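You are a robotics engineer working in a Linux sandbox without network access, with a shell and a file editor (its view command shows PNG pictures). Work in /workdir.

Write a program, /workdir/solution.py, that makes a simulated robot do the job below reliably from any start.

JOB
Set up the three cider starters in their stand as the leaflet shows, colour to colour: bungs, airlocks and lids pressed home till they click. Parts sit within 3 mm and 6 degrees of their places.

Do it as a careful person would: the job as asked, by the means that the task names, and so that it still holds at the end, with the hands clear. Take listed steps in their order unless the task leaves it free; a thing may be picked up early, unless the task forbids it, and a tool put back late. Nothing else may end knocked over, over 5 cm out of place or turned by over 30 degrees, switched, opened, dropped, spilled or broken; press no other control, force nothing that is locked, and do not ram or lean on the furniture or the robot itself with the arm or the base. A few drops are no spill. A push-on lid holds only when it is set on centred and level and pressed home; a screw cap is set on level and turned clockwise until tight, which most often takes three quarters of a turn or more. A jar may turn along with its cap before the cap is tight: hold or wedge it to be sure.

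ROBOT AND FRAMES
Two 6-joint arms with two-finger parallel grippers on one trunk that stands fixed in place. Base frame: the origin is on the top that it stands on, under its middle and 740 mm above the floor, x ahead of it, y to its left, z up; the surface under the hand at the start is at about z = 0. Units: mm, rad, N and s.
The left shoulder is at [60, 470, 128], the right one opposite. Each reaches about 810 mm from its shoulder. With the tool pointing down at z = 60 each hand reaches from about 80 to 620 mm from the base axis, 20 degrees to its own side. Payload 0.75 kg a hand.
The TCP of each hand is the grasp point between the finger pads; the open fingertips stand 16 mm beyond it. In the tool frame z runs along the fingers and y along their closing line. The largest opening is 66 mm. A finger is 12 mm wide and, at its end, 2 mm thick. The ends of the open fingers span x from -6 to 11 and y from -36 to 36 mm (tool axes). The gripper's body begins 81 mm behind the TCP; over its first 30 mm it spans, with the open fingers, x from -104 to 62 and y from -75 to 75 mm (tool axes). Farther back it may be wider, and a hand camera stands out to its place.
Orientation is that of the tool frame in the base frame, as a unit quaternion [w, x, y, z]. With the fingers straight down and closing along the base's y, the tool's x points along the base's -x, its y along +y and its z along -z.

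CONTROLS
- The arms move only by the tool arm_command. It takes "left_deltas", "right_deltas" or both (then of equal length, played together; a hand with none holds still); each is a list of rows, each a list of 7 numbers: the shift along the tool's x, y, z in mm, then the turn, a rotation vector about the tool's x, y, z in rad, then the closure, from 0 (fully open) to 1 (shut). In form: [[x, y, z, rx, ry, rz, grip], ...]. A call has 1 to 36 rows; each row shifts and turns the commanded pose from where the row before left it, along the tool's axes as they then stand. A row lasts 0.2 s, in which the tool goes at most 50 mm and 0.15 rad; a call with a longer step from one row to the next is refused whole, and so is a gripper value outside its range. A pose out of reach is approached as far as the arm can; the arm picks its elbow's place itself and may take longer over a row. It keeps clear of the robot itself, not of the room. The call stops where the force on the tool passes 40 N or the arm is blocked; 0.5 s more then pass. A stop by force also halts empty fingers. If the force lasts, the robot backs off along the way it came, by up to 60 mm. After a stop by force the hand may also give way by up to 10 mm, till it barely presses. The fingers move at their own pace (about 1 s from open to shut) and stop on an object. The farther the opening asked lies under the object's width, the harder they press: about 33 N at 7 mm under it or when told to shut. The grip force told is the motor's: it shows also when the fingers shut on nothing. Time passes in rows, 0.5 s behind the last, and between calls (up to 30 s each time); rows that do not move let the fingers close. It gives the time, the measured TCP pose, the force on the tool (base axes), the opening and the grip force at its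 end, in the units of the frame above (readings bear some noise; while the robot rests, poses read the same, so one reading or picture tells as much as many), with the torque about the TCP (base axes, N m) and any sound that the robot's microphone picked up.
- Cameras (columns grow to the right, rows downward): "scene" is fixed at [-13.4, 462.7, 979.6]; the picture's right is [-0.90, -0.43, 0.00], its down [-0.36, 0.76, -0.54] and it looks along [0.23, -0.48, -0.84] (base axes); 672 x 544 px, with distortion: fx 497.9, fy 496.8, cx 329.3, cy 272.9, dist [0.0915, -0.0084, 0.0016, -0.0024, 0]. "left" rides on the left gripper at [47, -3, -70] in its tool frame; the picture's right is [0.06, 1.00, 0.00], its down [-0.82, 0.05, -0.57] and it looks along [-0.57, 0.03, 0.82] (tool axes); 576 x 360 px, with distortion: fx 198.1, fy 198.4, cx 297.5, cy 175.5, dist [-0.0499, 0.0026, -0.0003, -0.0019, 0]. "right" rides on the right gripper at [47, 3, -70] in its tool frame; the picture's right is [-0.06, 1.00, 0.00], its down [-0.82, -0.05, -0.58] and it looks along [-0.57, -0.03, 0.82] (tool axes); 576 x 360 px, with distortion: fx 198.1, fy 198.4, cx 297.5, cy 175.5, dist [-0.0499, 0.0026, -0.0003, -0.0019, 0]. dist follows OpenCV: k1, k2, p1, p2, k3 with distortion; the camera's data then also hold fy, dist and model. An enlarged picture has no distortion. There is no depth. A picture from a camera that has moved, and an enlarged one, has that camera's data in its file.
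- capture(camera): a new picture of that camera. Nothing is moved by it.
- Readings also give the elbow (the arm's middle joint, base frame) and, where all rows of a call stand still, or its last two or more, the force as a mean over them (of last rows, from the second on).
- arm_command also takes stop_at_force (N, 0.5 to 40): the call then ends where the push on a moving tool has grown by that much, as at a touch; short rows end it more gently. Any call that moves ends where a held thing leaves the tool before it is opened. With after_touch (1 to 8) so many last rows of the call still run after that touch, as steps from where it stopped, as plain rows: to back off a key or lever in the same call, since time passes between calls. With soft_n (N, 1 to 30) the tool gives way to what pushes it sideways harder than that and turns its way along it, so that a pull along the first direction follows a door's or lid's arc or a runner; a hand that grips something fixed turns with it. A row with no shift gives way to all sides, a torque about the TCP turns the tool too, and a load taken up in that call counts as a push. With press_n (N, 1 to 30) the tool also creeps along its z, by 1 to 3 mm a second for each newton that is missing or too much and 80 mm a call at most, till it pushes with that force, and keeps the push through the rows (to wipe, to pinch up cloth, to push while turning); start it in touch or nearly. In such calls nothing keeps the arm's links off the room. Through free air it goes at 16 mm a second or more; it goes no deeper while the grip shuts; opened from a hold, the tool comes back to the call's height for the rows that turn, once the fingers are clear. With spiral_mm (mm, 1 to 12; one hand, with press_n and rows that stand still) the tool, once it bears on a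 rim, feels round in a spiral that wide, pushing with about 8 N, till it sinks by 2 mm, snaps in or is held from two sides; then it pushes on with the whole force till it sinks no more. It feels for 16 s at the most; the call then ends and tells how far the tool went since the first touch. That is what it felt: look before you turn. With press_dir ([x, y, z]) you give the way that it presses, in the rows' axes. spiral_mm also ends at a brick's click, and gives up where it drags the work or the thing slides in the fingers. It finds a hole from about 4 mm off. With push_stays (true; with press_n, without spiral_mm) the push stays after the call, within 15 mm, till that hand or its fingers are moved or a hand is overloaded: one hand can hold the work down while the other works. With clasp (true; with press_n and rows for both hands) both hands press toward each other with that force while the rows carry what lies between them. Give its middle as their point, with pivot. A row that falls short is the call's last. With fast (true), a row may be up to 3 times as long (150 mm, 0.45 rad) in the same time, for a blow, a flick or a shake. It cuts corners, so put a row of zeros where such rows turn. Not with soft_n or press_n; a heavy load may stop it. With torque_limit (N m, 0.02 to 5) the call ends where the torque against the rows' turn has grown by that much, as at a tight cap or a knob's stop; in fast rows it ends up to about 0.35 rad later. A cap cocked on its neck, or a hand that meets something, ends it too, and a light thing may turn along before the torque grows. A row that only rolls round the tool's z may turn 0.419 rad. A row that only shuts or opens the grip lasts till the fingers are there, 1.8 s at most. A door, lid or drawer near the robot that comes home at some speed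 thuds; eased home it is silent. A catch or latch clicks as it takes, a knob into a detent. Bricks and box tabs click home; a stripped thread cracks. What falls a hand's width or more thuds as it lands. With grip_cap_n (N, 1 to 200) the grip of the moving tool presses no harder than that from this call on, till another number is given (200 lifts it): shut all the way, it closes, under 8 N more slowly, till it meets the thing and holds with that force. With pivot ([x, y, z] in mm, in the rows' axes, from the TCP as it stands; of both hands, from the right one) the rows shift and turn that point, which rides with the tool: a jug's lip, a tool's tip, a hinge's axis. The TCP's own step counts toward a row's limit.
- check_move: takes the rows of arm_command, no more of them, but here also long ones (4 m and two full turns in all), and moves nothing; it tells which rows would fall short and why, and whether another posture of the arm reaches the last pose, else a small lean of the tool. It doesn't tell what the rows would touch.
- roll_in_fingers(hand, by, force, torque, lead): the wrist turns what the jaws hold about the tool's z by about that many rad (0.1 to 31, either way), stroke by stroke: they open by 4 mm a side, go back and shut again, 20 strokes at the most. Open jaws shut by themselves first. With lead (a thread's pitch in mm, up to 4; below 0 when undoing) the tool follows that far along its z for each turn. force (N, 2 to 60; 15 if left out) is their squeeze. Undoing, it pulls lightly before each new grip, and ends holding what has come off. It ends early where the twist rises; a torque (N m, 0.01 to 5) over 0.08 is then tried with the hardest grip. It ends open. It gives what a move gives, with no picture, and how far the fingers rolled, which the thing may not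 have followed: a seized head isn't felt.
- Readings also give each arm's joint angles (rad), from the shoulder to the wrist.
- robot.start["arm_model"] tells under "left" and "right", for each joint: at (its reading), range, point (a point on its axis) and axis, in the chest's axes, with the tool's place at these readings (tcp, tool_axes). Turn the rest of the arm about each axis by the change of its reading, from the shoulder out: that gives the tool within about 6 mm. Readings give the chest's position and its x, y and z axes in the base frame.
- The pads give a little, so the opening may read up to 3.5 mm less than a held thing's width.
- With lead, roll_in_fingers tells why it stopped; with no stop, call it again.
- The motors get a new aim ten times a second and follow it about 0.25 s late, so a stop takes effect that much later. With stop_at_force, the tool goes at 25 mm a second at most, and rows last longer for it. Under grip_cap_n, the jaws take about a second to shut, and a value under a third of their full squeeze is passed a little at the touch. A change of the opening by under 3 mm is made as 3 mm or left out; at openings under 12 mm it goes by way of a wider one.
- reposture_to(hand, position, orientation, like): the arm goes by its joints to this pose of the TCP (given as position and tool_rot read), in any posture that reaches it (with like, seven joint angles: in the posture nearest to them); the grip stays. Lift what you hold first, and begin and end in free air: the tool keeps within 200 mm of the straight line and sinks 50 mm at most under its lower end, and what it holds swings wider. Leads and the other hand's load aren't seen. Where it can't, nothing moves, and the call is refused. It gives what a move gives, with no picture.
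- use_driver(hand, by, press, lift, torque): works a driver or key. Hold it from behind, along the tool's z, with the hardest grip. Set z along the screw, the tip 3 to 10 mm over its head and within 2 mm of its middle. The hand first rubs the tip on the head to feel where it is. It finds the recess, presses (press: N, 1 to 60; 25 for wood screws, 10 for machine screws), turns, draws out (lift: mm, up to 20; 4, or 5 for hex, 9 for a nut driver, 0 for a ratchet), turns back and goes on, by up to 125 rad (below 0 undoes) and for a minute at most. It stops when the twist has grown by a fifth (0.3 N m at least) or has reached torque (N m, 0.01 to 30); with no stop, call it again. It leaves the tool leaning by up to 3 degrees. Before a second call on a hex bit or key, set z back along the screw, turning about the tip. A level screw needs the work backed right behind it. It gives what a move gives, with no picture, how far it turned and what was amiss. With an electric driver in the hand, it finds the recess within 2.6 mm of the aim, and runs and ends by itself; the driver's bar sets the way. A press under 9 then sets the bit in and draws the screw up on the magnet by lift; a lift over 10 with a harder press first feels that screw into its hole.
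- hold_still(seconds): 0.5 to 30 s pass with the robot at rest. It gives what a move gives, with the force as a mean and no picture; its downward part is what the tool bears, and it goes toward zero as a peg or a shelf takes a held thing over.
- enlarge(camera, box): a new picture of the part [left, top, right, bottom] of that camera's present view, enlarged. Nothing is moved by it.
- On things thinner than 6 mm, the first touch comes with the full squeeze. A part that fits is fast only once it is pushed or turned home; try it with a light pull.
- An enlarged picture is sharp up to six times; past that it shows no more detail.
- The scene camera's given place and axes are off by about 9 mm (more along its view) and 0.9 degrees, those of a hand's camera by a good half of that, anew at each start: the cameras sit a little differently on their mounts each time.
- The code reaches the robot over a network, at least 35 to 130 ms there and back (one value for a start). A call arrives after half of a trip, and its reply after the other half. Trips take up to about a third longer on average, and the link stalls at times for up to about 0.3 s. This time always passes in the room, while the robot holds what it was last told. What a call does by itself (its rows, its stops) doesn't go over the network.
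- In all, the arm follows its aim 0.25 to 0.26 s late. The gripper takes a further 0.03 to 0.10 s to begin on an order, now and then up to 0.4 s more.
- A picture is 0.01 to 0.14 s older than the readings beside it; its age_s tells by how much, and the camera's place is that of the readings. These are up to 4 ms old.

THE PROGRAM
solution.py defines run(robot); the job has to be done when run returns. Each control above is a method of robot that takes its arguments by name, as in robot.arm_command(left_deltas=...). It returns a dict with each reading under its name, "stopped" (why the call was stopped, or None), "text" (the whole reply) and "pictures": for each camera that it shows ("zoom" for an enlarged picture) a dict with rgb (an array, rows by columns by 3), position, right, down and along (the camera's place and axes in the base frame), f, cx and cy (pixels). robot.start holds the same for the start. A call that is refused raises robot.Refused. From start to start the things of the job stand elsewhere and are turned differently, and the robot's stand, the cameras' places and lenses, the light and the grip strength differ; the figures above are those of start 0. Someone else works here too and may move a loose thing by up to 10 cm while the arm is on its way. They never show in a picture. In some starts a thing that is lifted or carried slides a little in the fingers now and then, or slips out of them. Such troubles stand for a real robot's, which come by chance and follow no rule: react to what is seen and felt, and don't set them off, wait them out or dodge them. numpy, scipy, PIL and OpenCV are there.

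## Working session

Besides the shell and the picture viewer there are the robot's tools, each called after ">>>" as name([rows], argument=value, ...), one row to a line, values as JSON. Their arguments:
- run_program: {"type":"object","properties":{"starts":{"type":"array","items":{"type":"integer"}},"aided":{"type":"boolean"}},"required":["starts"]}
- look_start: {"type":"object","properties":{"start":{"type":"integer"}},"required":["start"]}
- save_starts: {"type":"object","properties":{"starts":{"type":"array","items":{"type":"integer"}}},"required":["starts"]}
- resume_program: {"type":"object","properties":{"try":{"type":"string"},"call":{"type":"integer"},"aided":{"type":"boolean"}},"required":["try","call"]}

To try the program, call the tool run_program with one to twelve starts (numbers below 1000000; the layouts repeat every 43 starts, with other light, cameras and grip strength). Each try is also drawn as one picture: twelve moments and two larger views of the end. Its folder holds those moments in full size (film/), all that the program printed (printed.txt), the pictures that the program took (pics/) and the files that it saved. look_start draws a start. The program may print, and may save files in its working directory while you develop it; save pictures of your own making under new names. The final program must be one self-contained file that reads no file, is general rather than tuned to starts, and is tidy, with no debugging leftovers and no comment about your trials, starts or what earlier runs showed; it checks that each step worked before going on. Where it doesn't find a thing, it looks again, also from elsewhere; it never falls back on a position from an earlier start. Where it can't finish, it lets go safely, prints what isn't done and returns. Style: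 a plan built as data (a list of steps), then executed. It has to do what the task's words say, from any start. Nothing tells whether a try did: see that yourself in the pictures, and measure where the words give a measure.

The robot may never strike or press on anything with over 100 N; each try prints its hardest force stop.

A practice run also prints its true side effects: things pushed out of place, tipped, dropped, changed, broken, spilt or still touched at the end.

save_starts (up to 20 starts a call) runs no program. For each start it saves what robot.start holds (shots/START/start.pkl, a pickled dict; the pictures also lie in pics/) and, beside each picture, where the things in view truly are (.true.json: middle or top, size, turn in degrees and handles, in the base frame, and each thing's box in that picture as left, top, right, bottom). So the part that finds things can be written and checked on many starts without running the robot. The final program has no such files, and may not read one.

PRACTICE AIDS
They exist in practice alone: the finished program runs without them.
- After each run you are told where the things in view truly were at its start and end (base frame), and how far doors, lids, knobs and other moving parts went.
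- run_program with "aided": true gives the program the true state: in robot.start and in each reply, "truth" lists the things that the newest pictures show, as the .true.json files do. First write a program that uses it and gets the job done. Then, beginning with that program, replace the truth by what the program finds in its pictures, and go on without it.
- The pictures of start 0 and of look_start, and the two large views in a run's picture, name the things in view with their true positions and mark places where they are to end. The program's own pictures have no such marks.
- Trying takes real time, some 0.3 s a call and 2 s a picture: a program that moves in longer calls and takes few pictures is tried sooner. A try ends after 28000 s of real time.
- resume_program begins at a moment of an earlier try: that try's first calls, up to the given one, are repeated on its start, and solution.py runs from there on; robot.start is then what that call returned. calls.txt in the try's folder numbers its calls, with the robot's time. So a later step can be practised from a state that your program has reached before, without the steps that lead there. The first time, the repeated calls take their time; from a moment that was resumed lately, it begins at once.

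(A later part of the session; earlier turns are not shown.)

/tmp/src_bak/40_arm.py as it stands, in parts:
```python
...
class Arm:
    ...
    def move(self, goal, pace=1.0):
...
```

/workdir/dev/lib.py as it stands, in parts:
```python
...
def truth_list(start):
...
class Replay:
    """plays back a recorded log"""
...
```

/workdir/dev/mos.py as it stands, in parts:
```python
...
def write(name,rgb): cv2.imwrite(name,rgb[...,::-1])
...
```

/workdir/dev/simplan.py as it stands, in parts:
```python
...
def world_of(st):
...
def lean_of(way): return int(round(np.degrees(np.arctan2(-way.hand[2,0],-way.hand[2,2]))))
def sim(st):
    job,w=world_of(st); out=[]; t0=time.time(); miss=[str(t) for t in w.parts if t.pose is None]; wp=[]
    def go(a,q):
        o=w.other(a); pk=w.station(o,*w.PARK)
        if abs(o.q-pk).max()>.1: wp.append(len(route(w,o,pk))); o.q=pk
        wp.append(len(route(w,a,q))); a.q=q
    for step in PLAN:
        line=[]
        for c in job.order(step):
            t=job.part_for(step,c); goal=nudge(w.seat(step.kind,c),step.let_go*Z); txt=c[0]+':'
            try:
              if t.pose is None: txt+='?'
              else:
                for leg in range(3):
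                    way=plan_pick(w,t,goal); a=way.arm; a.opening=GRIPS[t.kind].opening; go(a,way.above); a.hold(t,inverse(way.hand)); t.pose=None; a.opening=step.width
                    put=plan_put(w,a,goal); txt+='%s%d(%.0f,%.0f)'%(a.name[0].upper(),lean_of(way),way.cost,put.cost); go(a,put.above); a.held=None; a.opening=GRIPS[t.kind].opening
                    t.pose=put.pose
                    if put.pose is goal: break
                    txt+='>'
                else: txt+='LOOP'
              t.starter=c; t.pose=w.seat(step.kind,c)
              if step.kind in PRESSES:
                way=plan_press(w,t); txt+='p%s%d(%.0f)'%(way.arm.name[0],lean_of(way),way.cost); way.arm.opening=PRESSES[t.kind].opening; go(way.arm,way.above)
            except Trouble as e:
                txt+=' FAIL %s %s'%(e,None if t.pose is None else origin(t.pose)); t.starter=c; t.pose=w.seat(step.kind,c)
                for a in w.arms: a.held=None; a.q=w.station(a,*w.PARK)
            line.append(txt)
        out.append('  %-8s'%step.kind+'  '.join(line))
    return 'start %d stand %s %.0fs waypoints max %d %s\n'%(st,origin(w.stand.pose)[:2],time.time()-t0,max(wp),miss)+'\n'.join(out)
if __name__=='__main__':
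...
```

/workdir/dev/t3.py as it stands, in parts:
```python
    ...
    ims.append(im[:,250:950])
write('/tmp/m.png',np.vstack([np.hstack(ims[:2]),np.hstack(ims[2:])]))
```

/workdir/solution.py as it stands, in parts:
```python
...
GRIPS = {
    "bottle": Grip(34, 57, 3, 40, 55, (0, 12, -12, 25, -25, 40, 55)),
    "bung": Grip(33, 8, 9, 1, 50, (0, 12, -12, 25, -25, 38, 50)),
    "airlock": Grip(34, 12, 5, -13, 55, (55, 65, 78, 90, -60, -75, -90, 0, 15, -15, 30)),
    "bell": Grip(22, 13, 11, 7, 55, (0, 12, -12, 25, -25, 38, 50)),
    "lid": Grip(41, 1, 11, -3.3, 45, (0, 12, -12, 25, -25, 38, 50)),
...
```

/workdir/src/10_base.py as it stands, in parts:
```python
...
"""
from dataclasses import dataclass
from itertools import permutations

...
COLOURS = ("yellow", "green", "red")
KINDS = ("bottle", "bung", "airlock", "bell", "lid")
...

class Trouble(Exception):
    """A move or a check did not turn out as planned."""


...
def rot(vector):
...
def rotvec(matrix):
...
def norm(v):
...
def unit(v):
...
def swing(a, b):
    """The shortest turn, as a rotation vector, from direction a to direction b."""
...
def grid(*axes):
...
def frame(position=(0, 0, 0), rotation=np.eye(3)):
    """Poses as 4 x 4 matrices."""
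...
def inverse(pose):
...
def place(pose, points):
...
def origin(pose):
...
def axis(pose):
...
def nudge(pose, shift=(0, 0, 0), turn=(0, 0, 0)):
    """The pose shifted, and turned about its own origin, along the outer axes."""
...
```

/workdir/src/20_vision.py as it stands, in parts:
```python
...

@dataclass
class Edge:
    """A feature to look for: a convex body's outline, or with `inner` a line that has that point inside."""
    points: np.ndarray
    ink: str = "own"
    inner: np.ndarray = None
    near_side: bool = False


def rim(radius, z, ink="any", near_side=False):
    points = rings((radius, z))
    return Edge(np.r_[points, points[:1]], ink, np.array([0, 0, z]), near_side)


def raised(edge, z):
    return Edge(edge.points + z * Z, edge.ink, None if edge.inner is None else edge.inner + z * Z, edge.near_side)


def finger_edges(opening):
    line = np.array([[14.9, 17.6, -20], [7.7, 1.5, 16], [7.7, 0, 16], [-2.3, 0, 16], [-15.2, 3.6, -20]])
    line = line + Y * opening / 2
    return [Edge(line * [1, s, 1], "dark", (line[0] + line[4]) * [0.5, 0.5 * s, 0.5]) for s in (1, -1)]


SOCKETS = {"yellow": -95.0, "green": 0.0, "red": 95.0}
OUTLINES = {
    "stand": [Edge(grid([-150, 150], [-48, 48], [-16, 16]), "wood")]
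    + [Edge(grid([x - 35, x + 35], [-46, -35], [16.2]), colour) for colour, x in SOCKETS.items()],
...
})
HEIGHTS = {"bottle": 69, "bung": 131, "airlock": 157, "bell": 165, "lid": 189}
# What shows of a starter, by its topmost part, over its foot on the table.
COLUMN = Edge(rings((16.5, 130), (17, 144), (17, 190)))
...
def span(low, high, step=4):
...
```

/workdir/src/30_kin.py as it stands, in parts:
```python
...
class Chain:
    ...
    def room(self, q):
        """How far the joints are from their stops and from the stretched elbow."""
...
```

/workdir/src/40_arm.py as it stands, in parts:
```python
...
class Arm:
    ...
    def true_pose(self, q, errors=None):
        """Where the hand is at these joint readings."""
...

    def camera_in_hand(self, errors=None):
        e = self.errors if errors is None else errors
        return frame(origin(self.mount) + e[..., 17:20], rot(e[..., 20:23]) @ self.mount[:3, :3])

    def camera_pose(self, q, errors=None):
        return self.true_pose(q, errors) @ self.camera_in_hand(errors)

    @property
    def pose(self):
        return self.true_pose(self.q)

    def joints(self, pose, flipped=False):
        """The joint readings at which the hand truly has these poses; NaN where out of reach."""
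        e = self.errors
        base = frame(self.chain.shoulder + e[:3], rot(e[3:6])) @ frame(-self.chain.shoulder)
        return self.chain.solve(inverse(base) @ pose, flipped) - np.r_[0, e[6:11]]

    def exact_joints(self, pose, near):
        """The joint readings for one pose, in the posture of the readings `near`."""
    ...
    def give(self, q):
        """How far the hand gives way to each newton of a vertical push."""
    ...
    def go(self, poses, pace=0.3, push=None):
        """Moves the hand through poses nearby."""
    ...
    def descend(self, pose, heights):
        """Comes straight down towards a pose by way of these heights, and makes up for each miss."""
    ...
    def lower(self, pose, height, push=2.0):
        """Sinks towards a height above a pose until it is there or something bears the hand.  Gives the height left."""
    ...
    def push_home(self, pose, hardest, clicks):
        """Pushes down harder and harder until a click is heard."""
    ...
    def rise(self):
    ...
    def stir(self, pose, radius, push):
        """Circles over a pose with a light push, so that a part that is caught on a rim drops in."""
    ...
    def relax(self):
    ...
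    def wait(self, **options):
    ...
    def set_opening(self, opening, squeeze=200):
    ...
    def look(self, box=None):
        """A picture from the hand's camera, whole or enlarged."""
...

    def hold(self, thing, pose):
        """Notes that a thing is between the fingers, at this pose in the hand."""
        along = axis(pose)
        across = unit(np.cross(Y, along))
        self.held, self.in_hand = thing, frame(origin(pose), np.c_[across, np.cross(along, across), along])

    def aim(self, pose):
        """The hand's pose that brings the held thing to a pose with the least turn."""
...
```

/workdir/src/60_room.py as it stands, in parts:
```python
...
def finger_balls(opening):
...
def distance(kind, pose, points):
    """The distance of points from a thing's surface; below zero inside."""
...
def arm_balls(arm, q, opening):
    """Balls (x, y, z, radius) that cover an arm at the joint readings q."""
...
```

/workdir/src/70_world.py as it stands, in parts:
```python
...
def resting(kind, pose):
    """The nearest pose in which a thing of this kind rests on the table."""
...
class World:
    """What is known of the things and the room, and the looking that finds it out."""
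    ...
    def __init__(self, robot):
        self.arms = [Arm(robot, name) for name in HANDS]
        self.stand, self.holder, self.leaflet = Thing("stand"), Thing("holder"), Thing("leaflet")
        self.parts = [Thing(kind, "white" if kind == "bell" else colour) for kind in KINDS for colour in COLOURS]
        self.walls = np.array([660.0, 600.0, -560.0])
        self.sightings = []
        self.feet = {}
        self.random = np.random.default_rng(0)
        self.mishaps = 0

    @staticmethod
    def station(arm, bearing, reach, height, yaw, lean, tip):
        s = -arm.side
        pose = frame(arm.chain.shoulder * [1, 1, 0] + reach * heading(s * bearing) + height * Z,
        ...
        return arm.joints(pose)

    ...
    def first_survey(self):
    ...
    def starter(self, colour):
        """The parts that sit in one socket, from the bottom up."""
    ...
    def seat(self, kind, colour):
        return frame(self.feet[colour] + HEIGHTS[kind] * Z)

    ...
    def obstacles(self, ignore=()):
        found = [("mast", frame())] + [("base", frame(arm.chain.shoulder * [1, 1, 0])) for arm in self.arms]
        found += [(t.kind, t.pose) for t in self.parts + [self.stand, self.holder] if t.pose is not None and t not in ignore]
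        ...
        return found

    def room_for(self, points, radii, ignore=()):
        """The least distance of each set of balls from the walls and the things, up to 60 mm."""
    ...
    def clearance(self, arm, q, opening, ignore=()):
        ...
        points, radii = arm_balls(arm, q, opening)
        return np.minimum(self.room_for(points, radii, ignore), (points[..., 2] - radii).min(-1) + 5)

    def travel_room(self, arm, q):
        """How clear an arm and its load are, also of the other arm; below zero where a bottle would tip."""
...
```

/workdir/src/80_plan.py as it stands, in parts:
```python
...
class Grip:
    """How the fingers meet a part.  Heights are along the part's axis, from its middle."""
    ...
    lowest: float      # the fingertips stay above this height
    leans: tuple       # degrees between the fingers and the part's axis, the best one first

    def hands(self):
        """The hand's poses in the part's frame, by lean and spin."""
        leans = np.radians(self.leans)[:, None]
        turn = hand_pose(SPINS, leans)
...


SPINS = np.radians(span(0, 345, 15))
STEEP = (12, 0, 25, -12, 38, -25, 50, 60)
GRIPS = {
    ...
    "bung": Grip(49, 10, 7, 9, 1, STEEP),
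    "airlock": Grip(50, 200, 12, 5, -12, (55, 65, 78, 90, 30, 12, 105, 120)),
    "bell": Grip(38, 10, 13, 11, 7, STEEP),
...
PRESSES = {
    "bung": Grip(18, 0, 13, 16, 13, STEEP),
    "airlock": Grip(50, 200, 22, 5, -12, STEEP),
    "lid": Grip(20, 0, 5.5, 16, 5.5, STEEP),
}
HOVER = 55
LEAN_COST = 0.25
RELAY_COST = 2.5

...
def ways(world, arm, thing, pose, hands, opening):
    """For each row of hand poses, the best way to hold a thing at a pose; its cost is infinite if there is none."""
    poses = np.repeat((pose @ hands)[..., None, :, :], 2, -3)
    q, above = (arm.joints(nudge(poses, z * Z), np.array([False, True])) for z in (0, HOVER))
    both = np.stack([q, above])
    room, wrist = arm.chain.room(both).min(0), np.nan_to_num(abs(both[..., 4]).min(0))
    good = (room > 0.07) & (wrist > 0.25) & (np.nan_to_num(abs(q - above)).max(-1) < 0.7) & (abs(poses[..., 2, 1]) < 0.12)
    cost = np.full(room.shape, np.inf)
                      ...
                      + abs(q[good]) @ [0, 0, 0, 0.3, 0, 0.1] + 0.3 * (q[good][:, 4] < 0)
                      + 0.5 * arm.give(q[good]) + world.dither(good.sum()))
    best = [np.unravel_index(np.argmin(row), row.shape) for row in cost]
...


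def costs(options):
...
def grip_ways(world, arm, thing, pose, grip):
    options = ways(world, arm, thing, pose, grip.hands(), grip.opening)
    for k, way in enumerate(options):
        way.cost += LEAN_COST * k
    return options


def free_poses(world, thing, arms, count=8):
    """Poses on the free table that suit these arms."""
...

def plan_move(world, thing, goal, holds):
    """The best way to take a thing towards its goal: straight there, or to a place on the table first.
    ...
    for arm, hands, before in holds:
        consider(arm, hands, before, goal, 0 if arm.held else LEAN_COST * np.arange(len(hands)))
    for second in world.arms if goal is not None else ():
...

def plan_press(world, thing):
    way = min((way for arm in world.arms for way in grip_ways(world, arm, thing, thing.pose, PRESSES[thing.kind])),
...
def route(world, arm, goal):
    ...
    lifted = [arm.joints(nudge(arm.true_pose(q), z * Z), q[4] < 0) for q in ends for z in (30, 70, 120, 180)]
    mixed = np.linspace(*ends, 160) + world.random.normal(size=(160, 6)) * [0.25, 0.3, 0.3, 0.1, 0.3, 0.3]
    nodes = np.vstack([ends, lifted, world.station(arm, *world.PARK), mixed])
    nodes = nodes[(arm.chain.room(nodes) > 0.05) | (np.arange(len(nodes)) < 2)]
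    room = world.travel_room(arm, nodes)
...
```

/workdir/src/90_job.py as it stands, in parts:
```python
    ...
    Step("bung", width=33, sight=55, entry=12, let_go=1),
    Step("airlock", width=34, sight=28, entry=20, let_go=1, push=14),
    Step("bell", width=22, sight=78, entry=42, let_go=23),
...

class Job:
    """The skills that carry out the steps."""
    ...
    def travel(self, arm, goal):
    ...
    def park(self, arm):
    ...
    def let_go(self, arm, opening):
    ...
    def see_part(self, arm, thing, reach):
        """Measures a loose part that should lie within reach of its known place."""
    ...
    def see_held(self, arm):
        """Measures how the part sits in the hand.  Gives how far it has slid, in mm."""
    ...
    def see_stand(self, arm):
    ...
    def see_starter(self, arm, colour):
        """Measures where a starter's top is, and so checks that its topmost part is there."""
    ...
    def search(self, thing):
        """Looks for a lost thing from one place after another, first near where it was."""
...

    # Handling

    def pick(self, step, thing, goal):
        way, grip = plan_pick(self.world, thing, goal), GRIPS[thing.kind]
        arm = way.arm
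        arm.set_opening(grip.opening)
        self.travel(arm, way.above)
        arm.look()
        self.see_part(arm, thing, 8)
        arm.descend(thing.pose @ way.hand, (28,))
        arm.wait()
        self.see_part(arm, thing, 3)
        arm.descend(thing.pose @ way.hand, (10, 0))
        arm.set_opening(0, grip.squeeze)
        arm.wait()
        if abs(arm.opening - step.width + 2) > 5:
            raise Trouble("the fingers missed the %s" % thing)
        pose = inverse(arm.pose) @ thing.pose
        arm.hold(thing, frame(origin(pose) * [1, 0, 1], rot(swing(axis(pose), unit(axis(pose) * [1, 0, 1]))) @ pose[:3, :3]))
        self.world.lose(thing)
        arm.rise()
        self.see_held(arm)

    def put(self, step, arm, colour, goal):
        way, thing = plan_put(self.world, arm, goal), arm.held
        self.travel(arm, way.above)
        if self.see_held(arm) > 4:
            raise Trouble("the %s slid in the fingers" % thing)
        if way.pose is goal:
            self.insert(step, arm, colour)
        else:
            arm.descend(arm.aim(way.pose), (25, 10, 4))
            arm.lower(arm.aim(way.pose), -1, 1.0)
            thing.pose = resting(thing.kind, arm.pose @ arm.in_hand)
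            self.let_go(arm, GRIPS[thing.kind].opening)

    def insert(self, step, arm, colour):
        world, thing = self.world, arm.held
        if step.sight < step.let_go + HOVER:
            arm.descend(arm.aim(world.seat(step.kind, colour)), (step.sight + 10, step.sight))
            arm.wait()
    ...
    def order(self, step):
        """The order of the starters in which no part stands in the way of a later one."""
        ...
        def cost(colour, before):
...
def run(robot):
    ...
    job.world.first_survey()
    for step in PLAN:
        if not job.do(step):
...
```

```bash
cd /workdir && python3 - <<'EOF'
p='/workdir/src/80_plan.py'; s=open(p).read()
s=s.replace('''    leans: tuple       # degrees between the fingers and the part's axis, the best one first
''','''    leans: dict        # degrees between the fingers and the part's axis, and what each costs at a starter

    @property
    def lean_costs(self):
        return np.array(list(self.leans.values()))
''')
s=s.replace("np.radians(self.leans)[:, None]","np.radians(list(self.leans))[:, None]")
s=s.replace("STEEP = (12, 0, 25, -12, 38, -25, 50, 60)","STEEP = {12: 0, 0: 0.2, 25: 0.3, -12: 0.8, 38: 0.9, -25: 1.5, 50: 2, 60: 3}\nSIDEWAYS = {55: 0, 65: 0.3, 78: 0.8, 90: 1.5, 30: 0, 12: 0, 105: 20, 120: 20, -60: 20, -75: 20, -90: 20, -105: 20, -120: 20}")
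s=s.replace("Grip(50, 200, 12, 5, -12, (55, 65, 78, 90, 30, 12, 105, 120))","Grip(50, 200, 2, 5, -12, SIDEWAYS)")
s=s.replace("LEAN_COST = 0.25\n","")
s=s.replace('''    for k, way in enumerate(options):
        way.cost += LEAN_COST * k''','''    for way, cost in zip(options, grip.lean_costs):
        way.cost += cost''')
s=s.replace("0 if arm.held else LEAN_COST * np.arange(len(hands)))","grip.cost_of(hands[:, 0]))")
s=s.replace('''    @property
    def lean_costs(self):
        return np.array(list(self.leans.values()))
''','''    def cost_of(self, hands):
        """What the leans of these hand poses cost."""
        leans = np.degrees(np.arctan2(-hands[..., 2, 0], -hands[..., 2, 2]))
        return np.interp(leans, *zip(*sorted(self.leans.items())))
''')
s=s.replace('''    for way, cost in zip(options, grip.lean_costs):
        way.cost += cost''','''    for way in options:
        way.cost += grip.cost_of(way.hand)''')
s=s.replace('''    nodes = np.vstack([ends, lifted, world.station(arm, *world.PARK), mixed])
''','''    spots = np.linspace(*origin(arm.true_pose(ends)), 240) + world.random.uniform([-120, -120, 0], [80, 120, 150], (240, 3))
    level = arm.joints(frame(spots, rot(world.random.uniform(-np.pi, np.pi, (240, 1)) * Z) @ arm.pose[:3, :3]), arm.q[4] < 0)
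    nodes = np.vstack([ends, lifted, world.station(arm, *world.PARK), mixed, level])
''').replace("160) + world.random.normal(size=(160, 6))","100) + world.random.normal(size=(100, 6))")
open(p,'w').write(s)
EOF
sed -i 's/sight=28/sight=27/' src/90_job.py
export OMP_NUM_THREADS=1 OPENBLAS_NUM_THREADS=1; python3 dev/simplan.py $(seq 0 19) > /tmp/plan.txt; grep -E "start|airlock|FAIL|LOOP" /tmp/plan.txt
```

```text
start 0 stand [ 218. -155.] 19s waypoints max 2 []
  airlock g:R55(2,2)pr12(0)  r:R55(0,1)pr12(0)  y:R55(1,2)pr12(0)
start 1 stand [427.  84.] 20s waypoints max 2 []
  airlock y:R-90(1,1)>R55(1,2)pr25(1)  r:R65(1,2)pl12(0)  g:R55(1,2)pl12(1)
start 2 stand [211.  81.] 21s waypoints max 2 []
  airlock g:R55(1,2)pl12(0)  r:R55(0,2)pl12(0)  y:R90(1,2)pl12(0)
start 3 stand [383. 128.] 16s waypoints max 2 []
  airlock y: FAIL no way to move the yellow airlock [500. -19.  17.]  g:R55(1,2)pl12(0)  r:R55(1,2)pl12(1)
start 4 stand [381. 190.] 21s waypoints max 2 []
  airlock y:R55(2,2)pl12(1)  g:L55(2,2)pl12(0)  r:R-90(1,1)>L55(1,2)pl12(0)
start 5 stand [375.  86.] 25s waypoints max 3 []
  airlock y:R105(1,1)>R55(0,2)pl12(0)  g:R55(1,2)pl12(1)  r: FAIL no way to move the red airlock [488.  19.  17.]
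start 6 stand [329.  21.] 19s waypoints max 2 []
  airlock y:R55(2,2)pl25(1)  g:R55(1,2)pl12(1)  r:R55(1,2)pl12(1)
start 7 stand [364.  39.] 23s waypoints max 2 []
  airlock y: FAIL no way to move the yellow airlock [467. -24.  17.]  g:R55(1,2)pl12(1)  r:R90(1,2)pr12(1)
start 8 stand [264.  14.] 25s waypoints max 4 []
  airlock y:R55(1,2)pr12(0)  g:R55(1,2)pl12(1)  r:R65(1,2)pl12(0)
start 9 stand [361. 171.] 22s waypoints max 2 []
  airlock y:R-90(1,1)>L55(1,2)pl12(0)  g:R105(2,1)>R55(0,2)pl12(0)  r:R55(1,2)pl12(1)
start 10 stand [308.  69.] 19s waypoints max 2 []
  airlock y:R55(1,2)pl12(1)  g:R55(2,2)pl12(0)  r:R55(1,2)pl12(0)
start 11 stand [380. 150.] 23s waypoints max 2 []
  airlock y:R-90(1,1)>L55(1,2)pl12(0)  g:L55(1,2)pl12(0)  r:R120(2,1)>R55(1,2)pl12(1)
start 12 stand [402.  50.] 17s waypoints max 2 []
  airlock y:R78(0,3)pl12(1)  g:R55(1,2)pl12(1)  r:R78(1,2)pr12(1)
start 13 stand [247. 120.] 20s waypoints max 2 []
  airlock y:R55(1,2)pl12(0)  g:L78(1,2)pl12(0)  r:R90(2,2)pl12(0)
start 14 stand [380. -50.] 23s waypoints max 2 []
  airlock g:R55(1,2)pr12(1)  r:R55(0,2)pr12(0)  y:R65(2,2)pl12(1)
start 15 stand [401. 101.] 25s waypoints max 2 []
  airlock y:R-90(1,1)>L55(1,2)pl12(1)  g:R-90(1,1)>L55(1,2)pl12(1)  r:R55(2,2)pl12(1)
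start 16 stand [380. 150.] 19s waypoints max 2 []
  airlock y:L90(1,1)pl12(0)  g:R90(1,3)pl12(0)  r:R55(1,2)pl12(1)
start 17 stand [403.   1.] 19s waypoints max 2 []
  airlock y:R55(2,2)pl12(1)  g:R55(1,2)pl25(1)  r:R65(3,2)pr12(1)
start 18 stand [218. 128.] 20s waypoints max 2 []
  airlock y:R55(1,2)pl12(0)  g:R65(1,2)pl12(0)  r:R55(2,2)pl12(0)
start 19 stand [423. 127.] 20s waypoints max 2 []
  airlock g:R78(1,3)pl12(1)  r:R55(1,2)pl25(1)  y:R78(0,4)pl12(0)
```

```bash
cd /workdir && cat > dev/t4.py <<'EOF'
__name__='x'
exec(open('/workdir/dev/simplan.py').read())
for st in (3,6):
    R=Replay(f'runs/012_start{st}'); w=World(R); w.first_survey()
    for t in w.parts:
        if t.kind=='airlock':
            print(st,t,origin(t.pose),np.degrees(np.arctan2(axis(t.pose)[1],axis(t.pose)[0])).round(),[(x['centre'],x['yaw']) for k,c,x in truth_list(R.start) if (k,c)==(t.kind,t.colour)])
    print(origin(w.leaflet.pose),np.degrees(rotvec(w.leaflet.pose[:3,:3])),[x for k,c,x in truth_list(R.start) if k=='leaflet'],origin(world_of(st)[1].leaflet.pose))
EOF
python3 dev/t4.py
```

```text
3 yellow airlock [502.92 -22.31  17.  ] 156.0 [([500.0, -19.0, 17.0], 156.0)]
3 green airlock [150.13 -78.65  17.  ] 48.0 [([149.0, -77.0, 17.0], 48.0)]
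3 red airlock [ 183.87 -164.6    17.  ] 165.0 [([183.0, -163.0, 17.0], 166.0)]Traceback (most recent call last):
  File "/workdir/dev/t4.py", line 8, in <module>
    print(origin(w.leaflet.pose),np.degrees(rotvec(w.leaflet.pose[:3,:3])),[x for k,c,x in truth_list(R.start) if k=='leaflet'],origin(world_of(st)[1].leaflet.pose))
                                                                                                                                ~~~~~~^^^^^^^^^^^^^^^^^^^^^^^^^^^^^^
  File "/workdir/src/10_base.py", line 89, in origin
    return pose[..., :3, 3]
           ~~~~^^^^^^^^^^^^
TypeError: 'NoneType' object is not subscriptable
```

```bash
cd /workdir && python3 - <<'EOF'
p='/workdir/src/80_plan.py'; s=open(p).read()
s=s.replace('''    poses = np.repeat((pose @ hands)[..., None, :, :], 2, -3)
''','''    if not arm.held:
        lowest = place(pose @ hands, finger_balls(opening)[:, :3])[..., 2].min(-1)
        hands = hands @ frame(-np.clip(2 - lowest, 0, 5)[..., None] * Z)
    poses = np.repeat((pose @ hands)[..., None, :, :], 2, -3)
    slant = abs(poses[..., 2, 1])
''')
s=s.replace("(abs(poses[..., 2, 1]) < 0.12)","(slant < 0.45)")
s=s.replace("+ 0.5 * arm.give(q[good])","+ 6 * slant[good] + 0.5 * arm.give(q[good])")
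open(p,'w').write(s)
p='/workdir/src/70_world.py'; s=open(p).read()
s=s.replace('''        return np.minimum(self.room_for(points, radii, ignore), (points[..., 2] - radii).min(-1) + 5)''','''        height = (points[..., 2] - radii).min(-1)
        return np.minimum.reduce([self.room_for(points, radii, ignore), 3.5 * height, height + 5])''')
open(p,'w').write(s)
EOF
export OMP_NUM_THREADS=1 OPENBLAS_NUM_THREADS=1; python3 dev/simplan.py 3 5 7 12 17 19 > /tmp/plan.txt; grep -E "start|airlock|FAIL|LOOP" /tmp/plan.txt
```

```text
start 3 stand [383. 128.] 20s waypoints max 2 []
  airlock y:R-75(3,1)>L55(0,2)pl12(0)  g:R55(1,2)pl12(0)  r:R55(1,2)pl12(1)
start 5 stand [375.  86.] 23s waypoints max 3 []
  airlock y:R78(3,3)pl12(0)  g:R55(1,2)pl12(1)  r: FAIL no way to move the red airlock [488.  19.  17.]
start 7 stand [364.  39.] 23s waypoints max 3 []
  airlock y: FAIL no way to move the yellow airlock [467. -24.  17.]  g:R55(1,2)pl12(1)  r:R90(1,2)pr12(1)
start 12 stand [402.  50.] 17s waypoints max 2 []
  airlock y:R78(0,3)pl12(1)  g:R55(1,2)pl12(1)  r:R78(1,2)pr12(1)
start 17 stand [403.   1.] 18s waypoints max 2 []
  airlock y:R55(2,2)pl12(1)  g:R55(1,2)pl25(1)  r:R78(3,2)pr12(1)
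start 19 stand [423. 127.] 17s waypoints max 2 []
  airlock g:R78(1,3)pl12(1)  r:R55(1,2)pl25(1)  y:R78(0,4)pl12(0)
```

```bash
cd /workdir && cat > dev/t5.py <<'EOF'
__name__='x'
exec(open('/workdir/dev/simplan.py').read())
ims=[]
for st,c in ((5,'red'),(7,'yellow'),(3,'yellow')):
    job,w=world_of(st)
    for t in w.parts:
        if t.kind in('bottle','bung'): t.starter=t.colour; t.pose=w.seat(t.kind,t.colour)
    t=[p for p in w.parts if (p.kind,p.colour)==('airlock',c)][0]
    print(st,origin(t.pose),axis(t.pose),None if w.leaflet.pose is None else origin(w.leaflet.pose))
    g=GRIPS['airlock']
    for a in w.arms:
        H=t.pose@g.hands()
        for k,l in enumerate(g.leans):
            for j in range(24):
                if abs(H[k,j,2,1])<.3 and H[k,j,2,2]<0:
                    q=a.joints(H[k,j]); u=a.joints(nudge(H[k,j],HOVER*Z)); r=min(a.chain.room(q),a.chain.room(u))
                    if r>0:
                        P,rad=arm_balls(a,q,50); d=sorted((round((distance(kk,pp,P)-rad).min(),1),kk) for kk,pp in w.obstacles([t]))
                        print('  ',a.name,l,j*15,'room %.2f'%r,'wrist %.2f'%q[4],d[:2])
    pts=grid(span(250,700,1),span(-250,250,1),[0]); im=np.full((len(pts),3),255,np.uint8)
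    for z,col in((15,200),(60,140),(130,60),(200,0)):
        for kk,pp in w.obstacles(): im[distance(kk,pp,pts+z*Z)<0]=col
    ims.append(im.reshape(451,501,3)[::-1,::-1])
write('/tmp/m.png',np.hstack(ims))
EOF
python3 dev/t5.py | awk 'NR<75'
```

```text
5 [488.  19.  17.] [ 0.93 -0.36  0.  ] None
   left 105 0 room 0.26 wrist 1.22 [(np.float64(12.1), 'bottle'), (np.float64(14.0), 'bottle')]
   left 105 345 room 0.37 wrist 0.99 [(np.float64(12.5), 'bottle'), (np.float64(24.2), 'bottle')]
   left 120 0 room 0.44 wrist 0.79 [(np.float64(-13.3), 'bottle'), (np.float64(-3.6), 'bottle')]
   left 120 15 room 0.33 wrist 1.04 [(np.float64(-24.6), 'bottle'), (np.float64(-23.9), 'bung')]
   left 120 345 room 0.51 wrist 0.56 [(np.float64(-6.1), 'bottle'), (np.float64(-4.5), 'bung')]
   left -105 165 room 0.28 wrist 0.97 [(np.float64(-29.8), 'bottle'), (np.float64(-24.5), 'bung')]
   left -105 180 room 0.28 wrist 1.20 [(np.float64(-26.9), 'bottle'), (np.float64(-21.6), 'bung')]
   left -120 165 room 0.45 wrist 0.54 [(np.float64(-48.3), 'bottle'), (np.float64(-12.5), 'bung')]
   left -120 180 room 0.45 wrist 0.77 [(np.float64(-41.7), 'bottle'), (np.float64(-17.6), 'bottle')]
   left -120 195 room 0.35 wrist 1.03 [(np.float64(-26.2), 'bottle'), (np.float64(-25.6), 'bottle')]
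   right 105 15 room 0.15 wrist 1.16 [(np.float64(-3.2), 'bottle'), (np.float64(0.2), 'bung')]
   right 120 15 room 0.24 wrist 1.07 [(np.float64(-24.6), 'bottle'), (np.float64(-23.9), 'bung')]
   right -105 195 room 0.19 wrist 1.15 [(np.float64(-19.1), 'bottle'), (np.float64(-17.3), 'bung')]
   right -120 195 room 0.24 wrist 1.07 [(np.float64(-26.2), 'bottle'), (np.float64(-25.6), 'bottle')]
7 [467. -24.  17.] [-0.12 -0.99  0.  ] None
   left 105 15 room 0.31 wrist 1.02 [(np.float64(-22.5), 'bottle'), (np.float64(2.9), 'bung')]
   left 120 0 room 0.25 wrist 1.11 [(np.float64(-3.9), 'bottle'), (np.float64(9.6), 'bell')]
   left 120 15 room 0.41 wrist 0.73 [(np.float64(-21.2), 'bottle'), (np.float64(5.6), 'stand')]
   left -105 195 room 0.32 wrist 1.00 [(np.float64(-24.5), 'bottle'), (np.float64(3.9), 'stand')]
   left -120 180 room 0.26 wrist 1.10 [(np.float64(-2.7), 'bottle'), (np.float64(5.5), 'bell')]
   left -120 195 room 0.42 wrist 0.72 [(np.float64(-21.0), 'bottle'), (np.float64(4.2), 'stand')]
   right 55 0 room 0.51 wrist 0.74 [(np.float64(-13.6), 'bottle'), (np.float64(0.9), 'bung')]
   right 55 15 room 0.59 wrist 0.44 [(np.float64(-26.7), 'bottle'), (np.float64(1.4), 'stand')]
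   right 55 345 room 0.40 wrist 1.03 [(np.float64(-1.3), 'bell'), (np.float64(10.9), 'bottle')]
   right 65 0 room 0.46 wrist 0.92 [(np.float64(-13.1), 'bottle'), (np.float64(0.1), 'bung')]
   right 65 15 room 0.55 wrist 0.62 [(np.float64(-25.7), 'bottle'), (np.float64(-4.3), 'bung')]
   right 65 345 room 0.31 wrist 1.23 [(np.float64(-3.7), 'bell'), (np.float64(12.1), 'bottle')]
   right 78 0 room 0.33 wrist 1.23 [(np.float64(-10.8), 'bottle'), (np.float64(-1.2), 'bung')]
   right 78 15 room 0.46 wrist 0.94 [(np.float64(-23.5), 'bottle'), (np.float64(-5.1), 'bung')]
   right 90 15 room 0.30 wrist 1.28 [(np.float64(-17.5), 'bottle'), (np.float64(-3.4), 'bottle')]
   right 30 0 room 0.50 wrist 0.70 [(np.float64(-2.3), 'airlock'), (np.float64(-0.1), 'bottle')]
   right 30 15 room 0.54 wrist 0.58 [(np.float64(-15.5), 'stand'), (np.float64(-6.1), 'bottle')]
   right 30 345 room 0.44 wrist 0.86 [(np.float64(-7.2), 'airlock'), (np.float64(-2.3), 'bell')]
   right 12 0 room 0.39 wrist 0.98 [(np.float64(-16.8), 'airlock'), (np.float64(-9.1), 'stand')]
   right 12 15 room 0.41 wrist 0.95 [(np.float64(-15.5), 'stand'), (np.float64(-12.3), 'airlock')]
   right 12 345 room 0.37 wrist 1.02 [(np.float64(-17.4), 'airlock'), (np.float64(-8.0), 'stand')]
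   right -60 165 room 0.35 wrist 1.14 [(np.float64(-5.2), 'bell'), (np.float64(2.5), 'airlock')]
   right -60 180 room 0.48 wrist 0.83 [(np.float64(-12.4), 'bottle'), (np.float64(-1.2), 'bung')]
   right -60 195 room 0.57 wrist 0.53 [(np.float64(-23.0), 'bottle'), (np.float64(-2.3), 'stand')]
   right -75 180 room 0.35 wrist 1.17 [(np.float64(-11.7), 'bottle'), (np.float64(-0.7), 'bung')]
   right -75 195 room 0.47 wrist 0.87 [(np.float64(-24.3), 'bottle'), (np.float64(-4.4), 'bung')]
   right -90 195 room 0.28 wrist 1.30 [(np.float64(-17.5), 'bottle'), (np.float64(-8.0), 'bottle')]
3 [500. -19.  17.] [-0.91  0.41  0.  ] None
   left 55 0 room 0.37 wrist 0.74 [(np.float64(-41.1), 'bottle'), (np.float64(-24.7), 'bung')]
   left 55 15 room 0.44 wrist 0.50 [(np.float64(-40.4), 'bottle'), (np.float64(-18.1), 'bung')]
   left 55 345 room 0.26 wrist 0.99 [(np.float64(-40.4), 'bottle'), (np.float64(-16.7), 'bung')]
   left 65 0 room 0.26 wrist 1.03 [(np.float64(-33.8), 'bottle'), (np.float64(-20.1), 'bung')]
   left 65 15 room 0.34 wrist 0.79 [(np.float64(-33.1), 'bottle'), (np.float64(-18.9), 'bung')]
   left 30 0 room 0.42 wrist 0.49 [(np.float64(-41.4), 'bottle'), (np.float64(-37.3), 'stand')]
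   left 30 15 room 0.45 wrist 0.36 [(np.float64(-47.3), 'bottle'), (np.float64(-38.5), 'stand')]
   left 30 345 room 0.37 wrist 0.65 [(np.float64(-48.2), 'bottle'), (np.float64(-40.6), 'stand')]
   left 12 0 room 0.34 wrist 0.77 [(np.float64(-44.5), 'bottle'), (np.float64(-37.2), 'stand')]
   left 12 15 room 0.35 wrist 0.75 [(np.float64(-48.1), 'bottle'), (np.float64(-41.3), 'stand')]
   left 12 345 room 0.32 wrist 0.81 [(np.float64(-49.7), 'bottle'), (np.float64(-41.3), 'stand')]
   left -60 165 room 0.16 wrist 1.17 [(np.float64(-10.6), 'bottle'), (np.float64(-3.5), 'bung')]
   left -60 180 room 0.31 wrist 0.89 [(np.float64(-10.7), 'bottle'), (np.float64(-7.0), 'bung')]
   left -60 195 room 0.39 wrist 0.66 [(np.float64(-11.1), 'bottle'), (np.float64(-4.7), 'bung')]
   left -75 195 room 0.02 wrist 1.18 [(np.float64(7.9), 'bottle'), (np.float64(20.4), 'bung')]
   right 55 345 room 0.33 wrist 1.00 [(np.float64(-40.4), 'bottle'), (np.float64(-16.7), 'bung')]
   right 65 345 room 0.35 wrist 1.00 [(np.float64(-33.1), 'bottle'), (np.float64(-16.9), 'bung')]
   right 78 345 room 0.32 wrist 1.07 [(np.float64(-21.5), 'bottle'), (np.float64(-19.7), 'bung')]
   right 90 345 room 0.25 wrist 1.21 [(np.float64(0.4), 'bottle'), (np.float64(0.6), 'bung')]
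   right 30 0 room 0.04 wrist 1.40 [(np.float64(-41.4), 'bottle'), (np.float64(-37.3), 'stand')]
   right 30 345 room 0.18 wrist 1.21 [(np.float64(-48.2), 'bottle'), (np.float64(-40.6), 'stand')]
   right -60 165 room 0.34 wrist 0.99 [(np.float64(-10.6), 'bottle'), (np.float64(-3.5), 'bung')]
   right -75 165 room 0.33 wrist 1.05 [(np.float64(8.5), 'bottle'), (np.float64(22.3), 'stand')]
   right -90 165 room 0.22 wrist 1.23 [(np.float64(30.9), 'bottle'), (np.float64(38.0), 'stand')]
```

View /tmp/m.png

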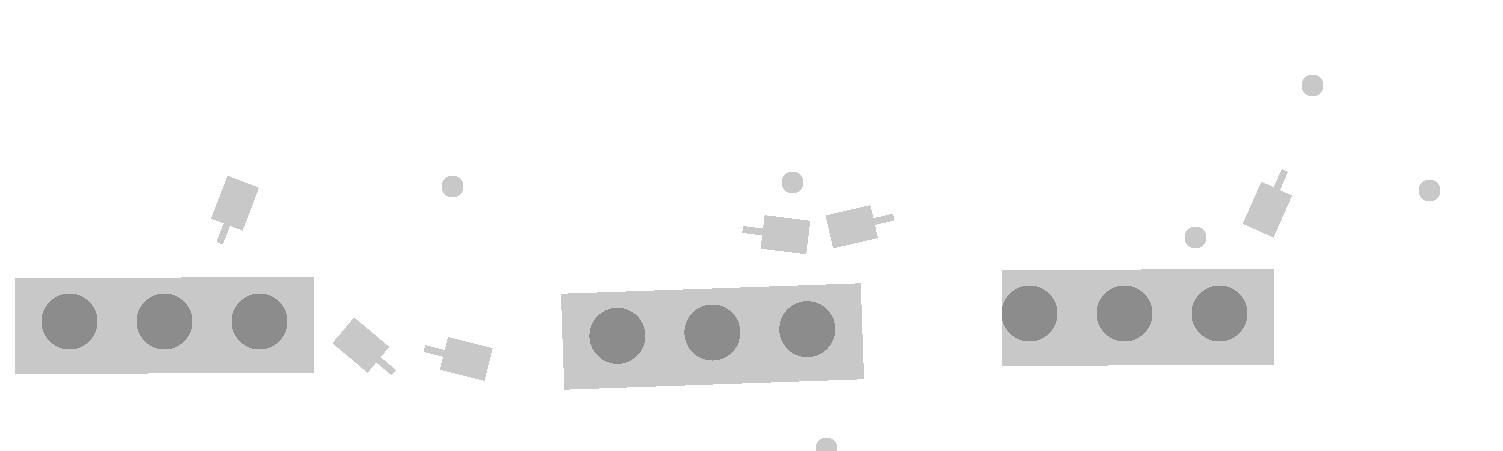

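```bash
cd /workdir && python3 - <<'EOF'
p='/workdir/src/80_plan.py'; s=open(p).read()
i=s.index('def plan_move('); j=s.index('def plan_press(')
s=s[:i]+'''def plan_move(world, thing, goal, holds, direct):
    """The best way to take a thing towards its goal: straight there, or to a place on the table first.

    Each hold is an arm, rows of hand poses and the cost of each row.  Gives the row and the way to put it."""
    grip, best = GRIPS[thing.kind], (np.inf, None, None)

    def consider(arm, hands, before, pose, after):
        nonlocal best
        options = ways(world, arm, thing, pose, hands, grip.opening)
        total = before + costs(options) + after
        if total.min() < best[0]:
            best = (total.min(), np.argmin(total), options[np.argmin(total)])

    for arm, hands, before in holds if direct else ():
        consider(arm, hands, before, goal, grip.cost_of(hands[:, 0]))
    for second in world.arms:
        last = RELAY_COST + costs(grip_ways(world, second, thing, goal, grip))
        with world.imagine(thing.kind, COLOURS):
            for arm, hands, before in holds:
                for pose in free_poses(world, thing, (arm, second)) if before.min() + last.min() + 1 < best[0] else ():
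                    after = (costs(ways(world, second, thing, pose, grip.hands(), grip.opening)) + last).min()
                    if before.min() + after < best[0]:
                        consider(arm, hands, before, pose, after)
    if best[2] is None:
        raise Trouble("no way to move the %s" % thing)
    return best[1:]


def pick_ways(world, thing):
    grip = GRIPS[thing.kind]
    return {arm: ways(world, arm, thing, thing.pose, grip.hands(), grip.opening) for arm in world.arms}


def hemmed_in(world, thing):
    """Whether the starters, as they grow, will make a part hard to get at."""
    now = min(costs(picks).min() for picks in pick_ways(world, thing).values())
    with world.imagine(thing.kind, COLOURS):
        return min(costs(picks).min() for picks in pick_ways(world, thing).values()) > now + RELAY_COST


def plan_pick(world, thing, goal, direct):
    picks = pick_ways(world, thing)
    row, put = plan_move(world, thing, goal, [(arm, GRIPS[thing.kind].hands(), costs(picks[arm])) for arm in picks], direct)
    return picks[put.arm][row]


def plan_put(world, arm, goal, direct):
    hands = frame(rotation=rot(SPINS[:, None] * Z)) @ inverse(arm.in_hand)
    return plan_move(world, arm.held, goal, [(arm, hands[None], np.zeros(1))], direct)[1]


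def plan_order(world, kind):
    """The order of the starters in which no part stands in the way of a later one."""

    @cache
    def cost(colour, before):
        with world.imagine(kind, before):
            return min([100] + [way.cost for arm in world.arms for way in grip_ways(world, arm, None, world.goal(kind, colour), GRIPS[kind])])

    return min(permutations(COLOURS), key=lambda order: sum(cost(c, frozenset(order[:k])) for k, c in enumerate(order)))


'''+s[j:]
open(p,'w').write(s)
p='/workdir/src/10_base.py'; s=open(p).read()
s=s.replace('from dataclasses import dataclass\n','from contextlib import contextmanager\nfrom dataclasses import dataclass\nfrom functools import cache\n')
open(p,'w').write(s)
p='/workdir/src/70_world.py'; s=open(p).read()
s=s.replace('''    @staticmethod
    def lose(''','''    def goal(self, kind, colour):
        return nudge(self.seat(kind, colour), FITTINGS[kind].let_go * Z)

    @contextmanager
    def imagine(self, kind, colours):
        """For a while, takes the earlier steps as done, and this one for these colours."""
        self.imagined = [(k, self.seat(k, colour)) for k in KINDS[:KINDS.index(kind) + 1]
                         for colour in (colours if k == kind else COLOURS)]
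        yield
        self.imagined = []

    @staticmethod
    def lose(''')
s=s.replace('''        found = [("mast", frame())] +''','''        found = self.imagined + [("mast", frame())] +''')
s=s.replace('''        self.feet = {}
''','''        self.feet = {}
        self.imagined = []
''')
s=s.replace('HEIGHTS[kind]','FITTINGS[kind].height')
open(p,'w').write(s)
p='/workdir/src/20_vision.py'; s=open(p).read()
s=s.replace('''HEIGHTS = {"bottle": 69, "bung": 131, "airlock": 157, "bell": 165, "lid": 189}
''','')
for k in ('bottle','bung','lid'): s=s.replace('HEIGHTS["%s"]'%k,'FITTINGS["%s"].height'%k)
open(p,'w').write(s)
p='/workdir/src/10_base.py'; s=open(p).read()
s=s.replace('''

class Trouble(Exception):''','''

@dataclass
class Fitting:
    """How a kind of part goes into a starter.  The last heights are above its place."""
    width: float       # between the fingers
    height: float      # of its middle above the table, once it is home
    sight: float       # from here the hand's camera sees what takes the part
    entry: float       # here the part first meets what takes it
    let_go: float      # here it is let go
    push: float = 0    # how hard it is pushed before that


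FITTINGS = {
    "bottle": Fitting(width=34, height=69, sight=55, entry=24, let_go=0),
    "bung": Fitting(width=33, height=131, sight=55, entry=12, let_go=1),
    "airlock": Fitting(width=34, height=157, sight=27, entry=20, let_go=1, push=14),
    "bell": Fitting(width=22, height=165, sight=78, entry=42, let_go=23),
    "lid": Fitting(width=41, height=189, sight=55, entry=6.5, let_go=1),
}
PLAN = [
    ("make_room", "bung"), ("make_room", "airlock"), ("make_room", "bell"), ("make_room", "lid"),
    ("fit_all", "bottle"), ("fit_all", "bung"), ("fit_all", "airlock"), ("fit_all", "bell"), ("fit_all", "lid"),
]


class Trouble(Exception):''',1)
open(p,'w').write(s)

p='/workdir/src/90_job.py'; s=open(p).read()
s=s[:s.index('@dataclass')]+s[s.index('class Job:'):]
i=s.index('    # Handling')
s=s[:i]+'''    # Handling

    def pick(self, thing, colour, direct):
        way, grip = plan_pick(self.world, thing, self.world.goal(thing.kind, colour), direct), GRIPS[thing.kind]
        arm = way.arm
        arm.set_opening(grip.opening)
        self.travel(arm, way.above)
        arm.look()
        self.see_part(arm, thing, 8)
        arm.descend(thing.pose @ way.hand, (28,))
        arm.wait()
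        self.see_part(arm, thing, 3)
        arm.descend(thing.pose @ way.hand, (10, 0))
        arm.set_opening(0, grip.squeeze)
        arm.wait()
        if not arm.grips(thing):
            raise Trouble("the fingers missed the %s" % thing)
        pose = inverse(arm.pose) @ thing.pose
        arm.hold(thing, frame(origin(pose) * [1, 0, 1], rot(swing(axis(pose), unit(axis(pose) * [1, 0, 1]))) @ pose[:3, :3]))
        self.world.lose(thing)
        arm.rise()
        self.see_held(arm)

    def put(self, arm, colour, direct):
        thing, goal = arm.held, self.world.goal(arm.held.kind, colour)
        way = plan_put(self.world, arm, goal, direct)
        self.travel(arm, way.above)
        arm.look()
        if self.see_held(arm) > 4:
            raise Trouble("the %s slid in the fingers" % thing)
        if way.pose is goal:
            self.insert(arm, colour)
        else:
            arm.descend(arm.aim(way.pose), (25, 10, 4))
            arm.lower(arm.aim(way.pose), -1, 1.0)
            thing.pose = resting(thing.kind, arm.pose @ arm.in_hand)
            self.let_go(arm, GRIPS[thing.kind].opening)

    def insert(self, arm, colour):
        world, thing, fitting = self.world, arm.held, FITTINGS[arm.held.kind]
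        if fitting.sight < HOVER:
            arm.descend(arm.aim(world.seat(thing.kind, colour)), (fitting.sight + 10, fitting.sight))
            arm.wait()
        if thing.kind == "bottle":
            self.see_stand(arm)
        else:
            self.see_starter(arm, colour)
        hand, clicks = arm.aim(world.seat(thing.kind, colour)), arm.clicks
        arm.descend(hand, [fitting.entry + h for h in (20, 9, 3) if fitting.entry + h < fitting.sight - 3])
        far_enough = fitting.let_go + min(4, (fitting.entry - fitting.let_go) / 2)
        for radius in (2, 3.5, None):
            if arm.lower(hand, fitting.let_go) < far_enough:
                break
            if radius is None:
                raise Trouble("the %s does not go in" % thing)
            arm.stir(hand, radius, 2.0)
        if fitting.push:
            arm.push_home(hand, fitting.push, clicks)
        thing.starter, thing.home = colour, arm.clicks > clicks or thing.kind not in PRESSES
        thing.pose = world.seat(thing.kind, colour)
        self.let_go(arm, fitting.width + 6 if thing.kind == "bell" else GRIPS[thing.kind].opening)
        self.see_starter(arm, colour)

    def press(self, thing):
        way, grip = plan_press(self.world, thing), PRESSES[thing.kind]
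        arm = way.arm
        arm.set_opening(grip.opening)
        self.travel(arm, way.above)
        self.see_starter(arm, thing.starter)
        hand, clicks = thing.pose @ way.hand, arm.clicks
        arm.descend(hand, (22, 10, 1 if grip.squeeze else 5))
        try:
            if grip.squeeze:
                arm.set_opening(0, grip.squeeze)
            arm.push_home(hand, self.HARDEST_PUSH, clicks)
        finally:
            thing.home = arm.clicks > clicks
        self.let_go(arm, grip.opening)
        self.see_starter(arm, thing.starter)
        if not thing.home:
            raise Trouble("the %s does not click" % thing)

    def recover(self, kind):
        """After a mishap: finds out what the hands still hold, and takes them up into the clear."""
        for arm in self.world.arms:
            arm.wait()
            if arm.held and not arm.grips(arm.held):
                arm.held.last_seen, arm.held = origin(arm.pose), None
            if not arm.held and arm.closure == 1:
                arm.relax()
                arm.set_opening(GRIPS[kind].opening)
            if self.world.travel_room(arm, arm.q[None])[0] < 15:
                arm.rise()

    def advance(self, thing, colour, direct):
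        """Does the next thing that brings a part nearer to its place, whatever state it is in."""
        holder = next((arm for arm in self.world.arms if arm.held), None)
        try:
            if self.world.stand.pose is None:
                self.search(self.world.stand)
            elif holder:
                self.put(holder, colour, direct)
            elif thing.pose is None:
                self.search(thing)
            elif thing.starter:
                self.press(thing)
            else:
                self.pick(thing, colour, direct)
        except Trouble as trouble:
            print("%s: %s" % (thing, trouble))
            self.world.mishaps += 1
            self.recover(thing.kind)

    def work(self, thing, colour, direct, done):
        self.world.mishaps = 0
        for _ in range(4 * self.TRIES):
            if not done() and self.world.mishaps < self.TRIES:
                self.advance(thing, colour, direct)
        return done()

    # The steps of the plan

    def make_room(self, kind):
        """Moves those parts to the free table that the starters would hem in."""
        world = self.world
        for thing, colour in zip([t for t in world.parts if t.kind == kind], COLOURS):
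            self.work(thing, colour, False, lambda: thing.pose is not None and not hemmed_in(world, thing))
        return True

    def part_for(self, kind, colour):
        seat = origin(self.world.seat(kind, colour))
        fitting = [t for t in self.world.parts if t.kind == kind and t.colour in (colour, "white") and t.starter in (colour, None)]
        return min(fitting, key=lambda t: (not t.starter, np.inf if t.pose is None else norm(origin(t.pose) - seat)))

    def fit_all(self, kind):
        """Brings the three parts of a kind home; one that fails is tried again after the others."""
        for colour in plan_order(self.world, kind) * 2:
            thing = self.part_for(kind, colour)
            self.work(thing, colour, True, lambda: thing.home)
        return all(thing.home for thing in self.world.parts if thing.kind == kind)


def run(robot):
    job = Job(robot)
    job.world.first_survey()
    for action, kind in PLAN:
        if not getattr(job, action)(kind):
            break
    for arm in job.world.arms:
        job.park(arm)
    print("Not done:", [str(t) for t in job.world.parts if not t.home])
'''
open(p,'w').write(s)
p='/workdir/src/40_arm.py'; s=open(p).read()
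s=s.replace('''    def hold(self''','''    def grips(self, thing):
        return -8 < self.opening - FITTINGS[thing.kind].width < 3

    def hold(self''')
open(p,'w').write(s)

p='/workdir/dev/simplan.py'; s=open(p).read()
i=s.index('    for step in PLAN:'); j=s.index("    return 'start")
s=s[:i]+'''    def move(t,c,direct):
        txt=''; goal=w.goal(t.kind,c)
        for leg in range(3):
            way=plan_pick(w,t,goal,direct); a=way.arm; a.opening=GRIPS[t.kind].opening; go(a,way.above); a.hold(t,inverse(way.hand)); t.pose=None; a.opening=FITTINGS[t.kind].width
            put=plan_put(w,a,goal,direct); txt+='%s%d(%.0f,%.0f)'%(a.name[0].upper(),lean_of(way),way.cost,put.cost); go(a,put.above); a.held=None; a.opening=GRIPS[t.kind].opening
            t.pose=put.pose
            if put.pose is goal or not direct and not hemmed_in(w,t): return txt
            txt+='>'
        return txt+'LOOP'
    for action,kind in PLAN:
        line=[]
        if action=='make_room':
            for t,c in zip([t for t in w.parts if t.kind==kind],COLOURS):
                if t.pose is not None and hemmed_in(w,t): out.append('  ASIDE %s %s %s %s'%(t,origin(t.pose),move(t,c,False),origin(t.pose)))
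            continue
        for c in plan_order(w,kind):
            t=job.part_for(kind,c); txt=c[0]+':'
            try:
              txt+='?' if t.pose is None else move(t,c,True)
              t.starter=c; t.pose=w.seat(kind,c)
              if kind in PRESSES:
                way=plan_press(w,t); txt+='p%s%d(%.0f)'%(way.arm.name[0],lean_of(way),way.cost); way.arm.opening=PRESSES[t.kind].opening; go(way.arm,way.above)
            except Trouble as e:
                txt+=' FAIL %s %s'%(e,None if t.pose is None else origin(t.pose)); t.starter=c; t.pose=w.seat(kind,c)
                for a in w.arms: a.held=None; a.q=w.station(a,*w.PARK)
            line.append(txt)
        out.append('  %-8s'%kind+'  '.join(line))
'''+s[j:]
open(p,'w').write(s)
EOF
export OMP_NUM_THREADS=1 OPENBLAS_NUM_THREADS=1; python3 dev/simplan.py $(seq 0 19) > /tmp/plan.txt; grep -E "start|ASIDE|FAIL|LOOP|\([3-9],|,[4-9]\)" /tmp/plan.txt
```

```text
start 0 stand [ 218. -155.] 24s waypoints max 2 []
start 1 stand [427.  84.] 25s waypoints max 2 []
  airlock y:R65(4,2)pr25(1)  r:R65(1,2)pl12(0)  g:R55(1,2)pl12(1)
start 2 stand [211.  81.] 29s waypoints max 3 []
start 3 stand [383. 128.] 25s waypoints max 3 []
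  airlock y:R-75(3,1)>L55(0,2)pl12(0)  g:R55(1,2)pl12(0)  r:R55(1,2)pl12(1)
  bell    y:L25(3,2)  g:R50(2,2)  r:R38(1,2)
start 4 stand [381. 190.] 27s waypoints max 3 []
start 5 stand [375.  86.] 33s waypoints max 2 []
  ASIDE red airlock [488.  19.  17.] L105(1,1) [400. 460.  17.]
  airlock y:R78(3,3)pl12(0)  g:R55(1,2)pl12(1)  r:L55(0,2)pr25(1)
start 6 stand [329.  21.] 25s waypoints max 2 []
start 7 stand [364.  39.] 36s waypoints max 3 []
  ASIDE yellow airlock [467. -24.  17.] R78(3,0) [ 180. -120.   17.]
start 8 stand [264.  14.] 31s waypoints max 3 []
start 9 stand [361. 171.] 29s waypoints max 2 []
start 10 stand [308.  69.] 22s waypoints max 2 []
start 11 stand [380. 150.] 27s waypoints max 2 []
start 12 stand [402.  50.] 20s waypoints max 2 []
start 13 stand [247. 120.] 21s waypoints max 2 []
start 14 stand [380. -50.] 23s waypoints max 3 []
start 15 stand [401. 101.] 31s waypoints max 2 []
start 16 stand [380. 150.] 23s waypoints max 2 []
start 17 stand [403.   1.] 18s waypoints max 3 []
  airlock y:R55(2,2)pl12(1)  g:R55(1,2)pl25(1)  r:R78(3,2)pr12(1)
start 18 stand [218. 128.] 18s waypoints max 2 []
start 19 stand [423. 127.] 25s waypoints max 3 []
  airlock g:R78(1,3)pl12(1)  r:R55(1,2)pl25(1)  y:R78(0,4)pl12(0)
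```

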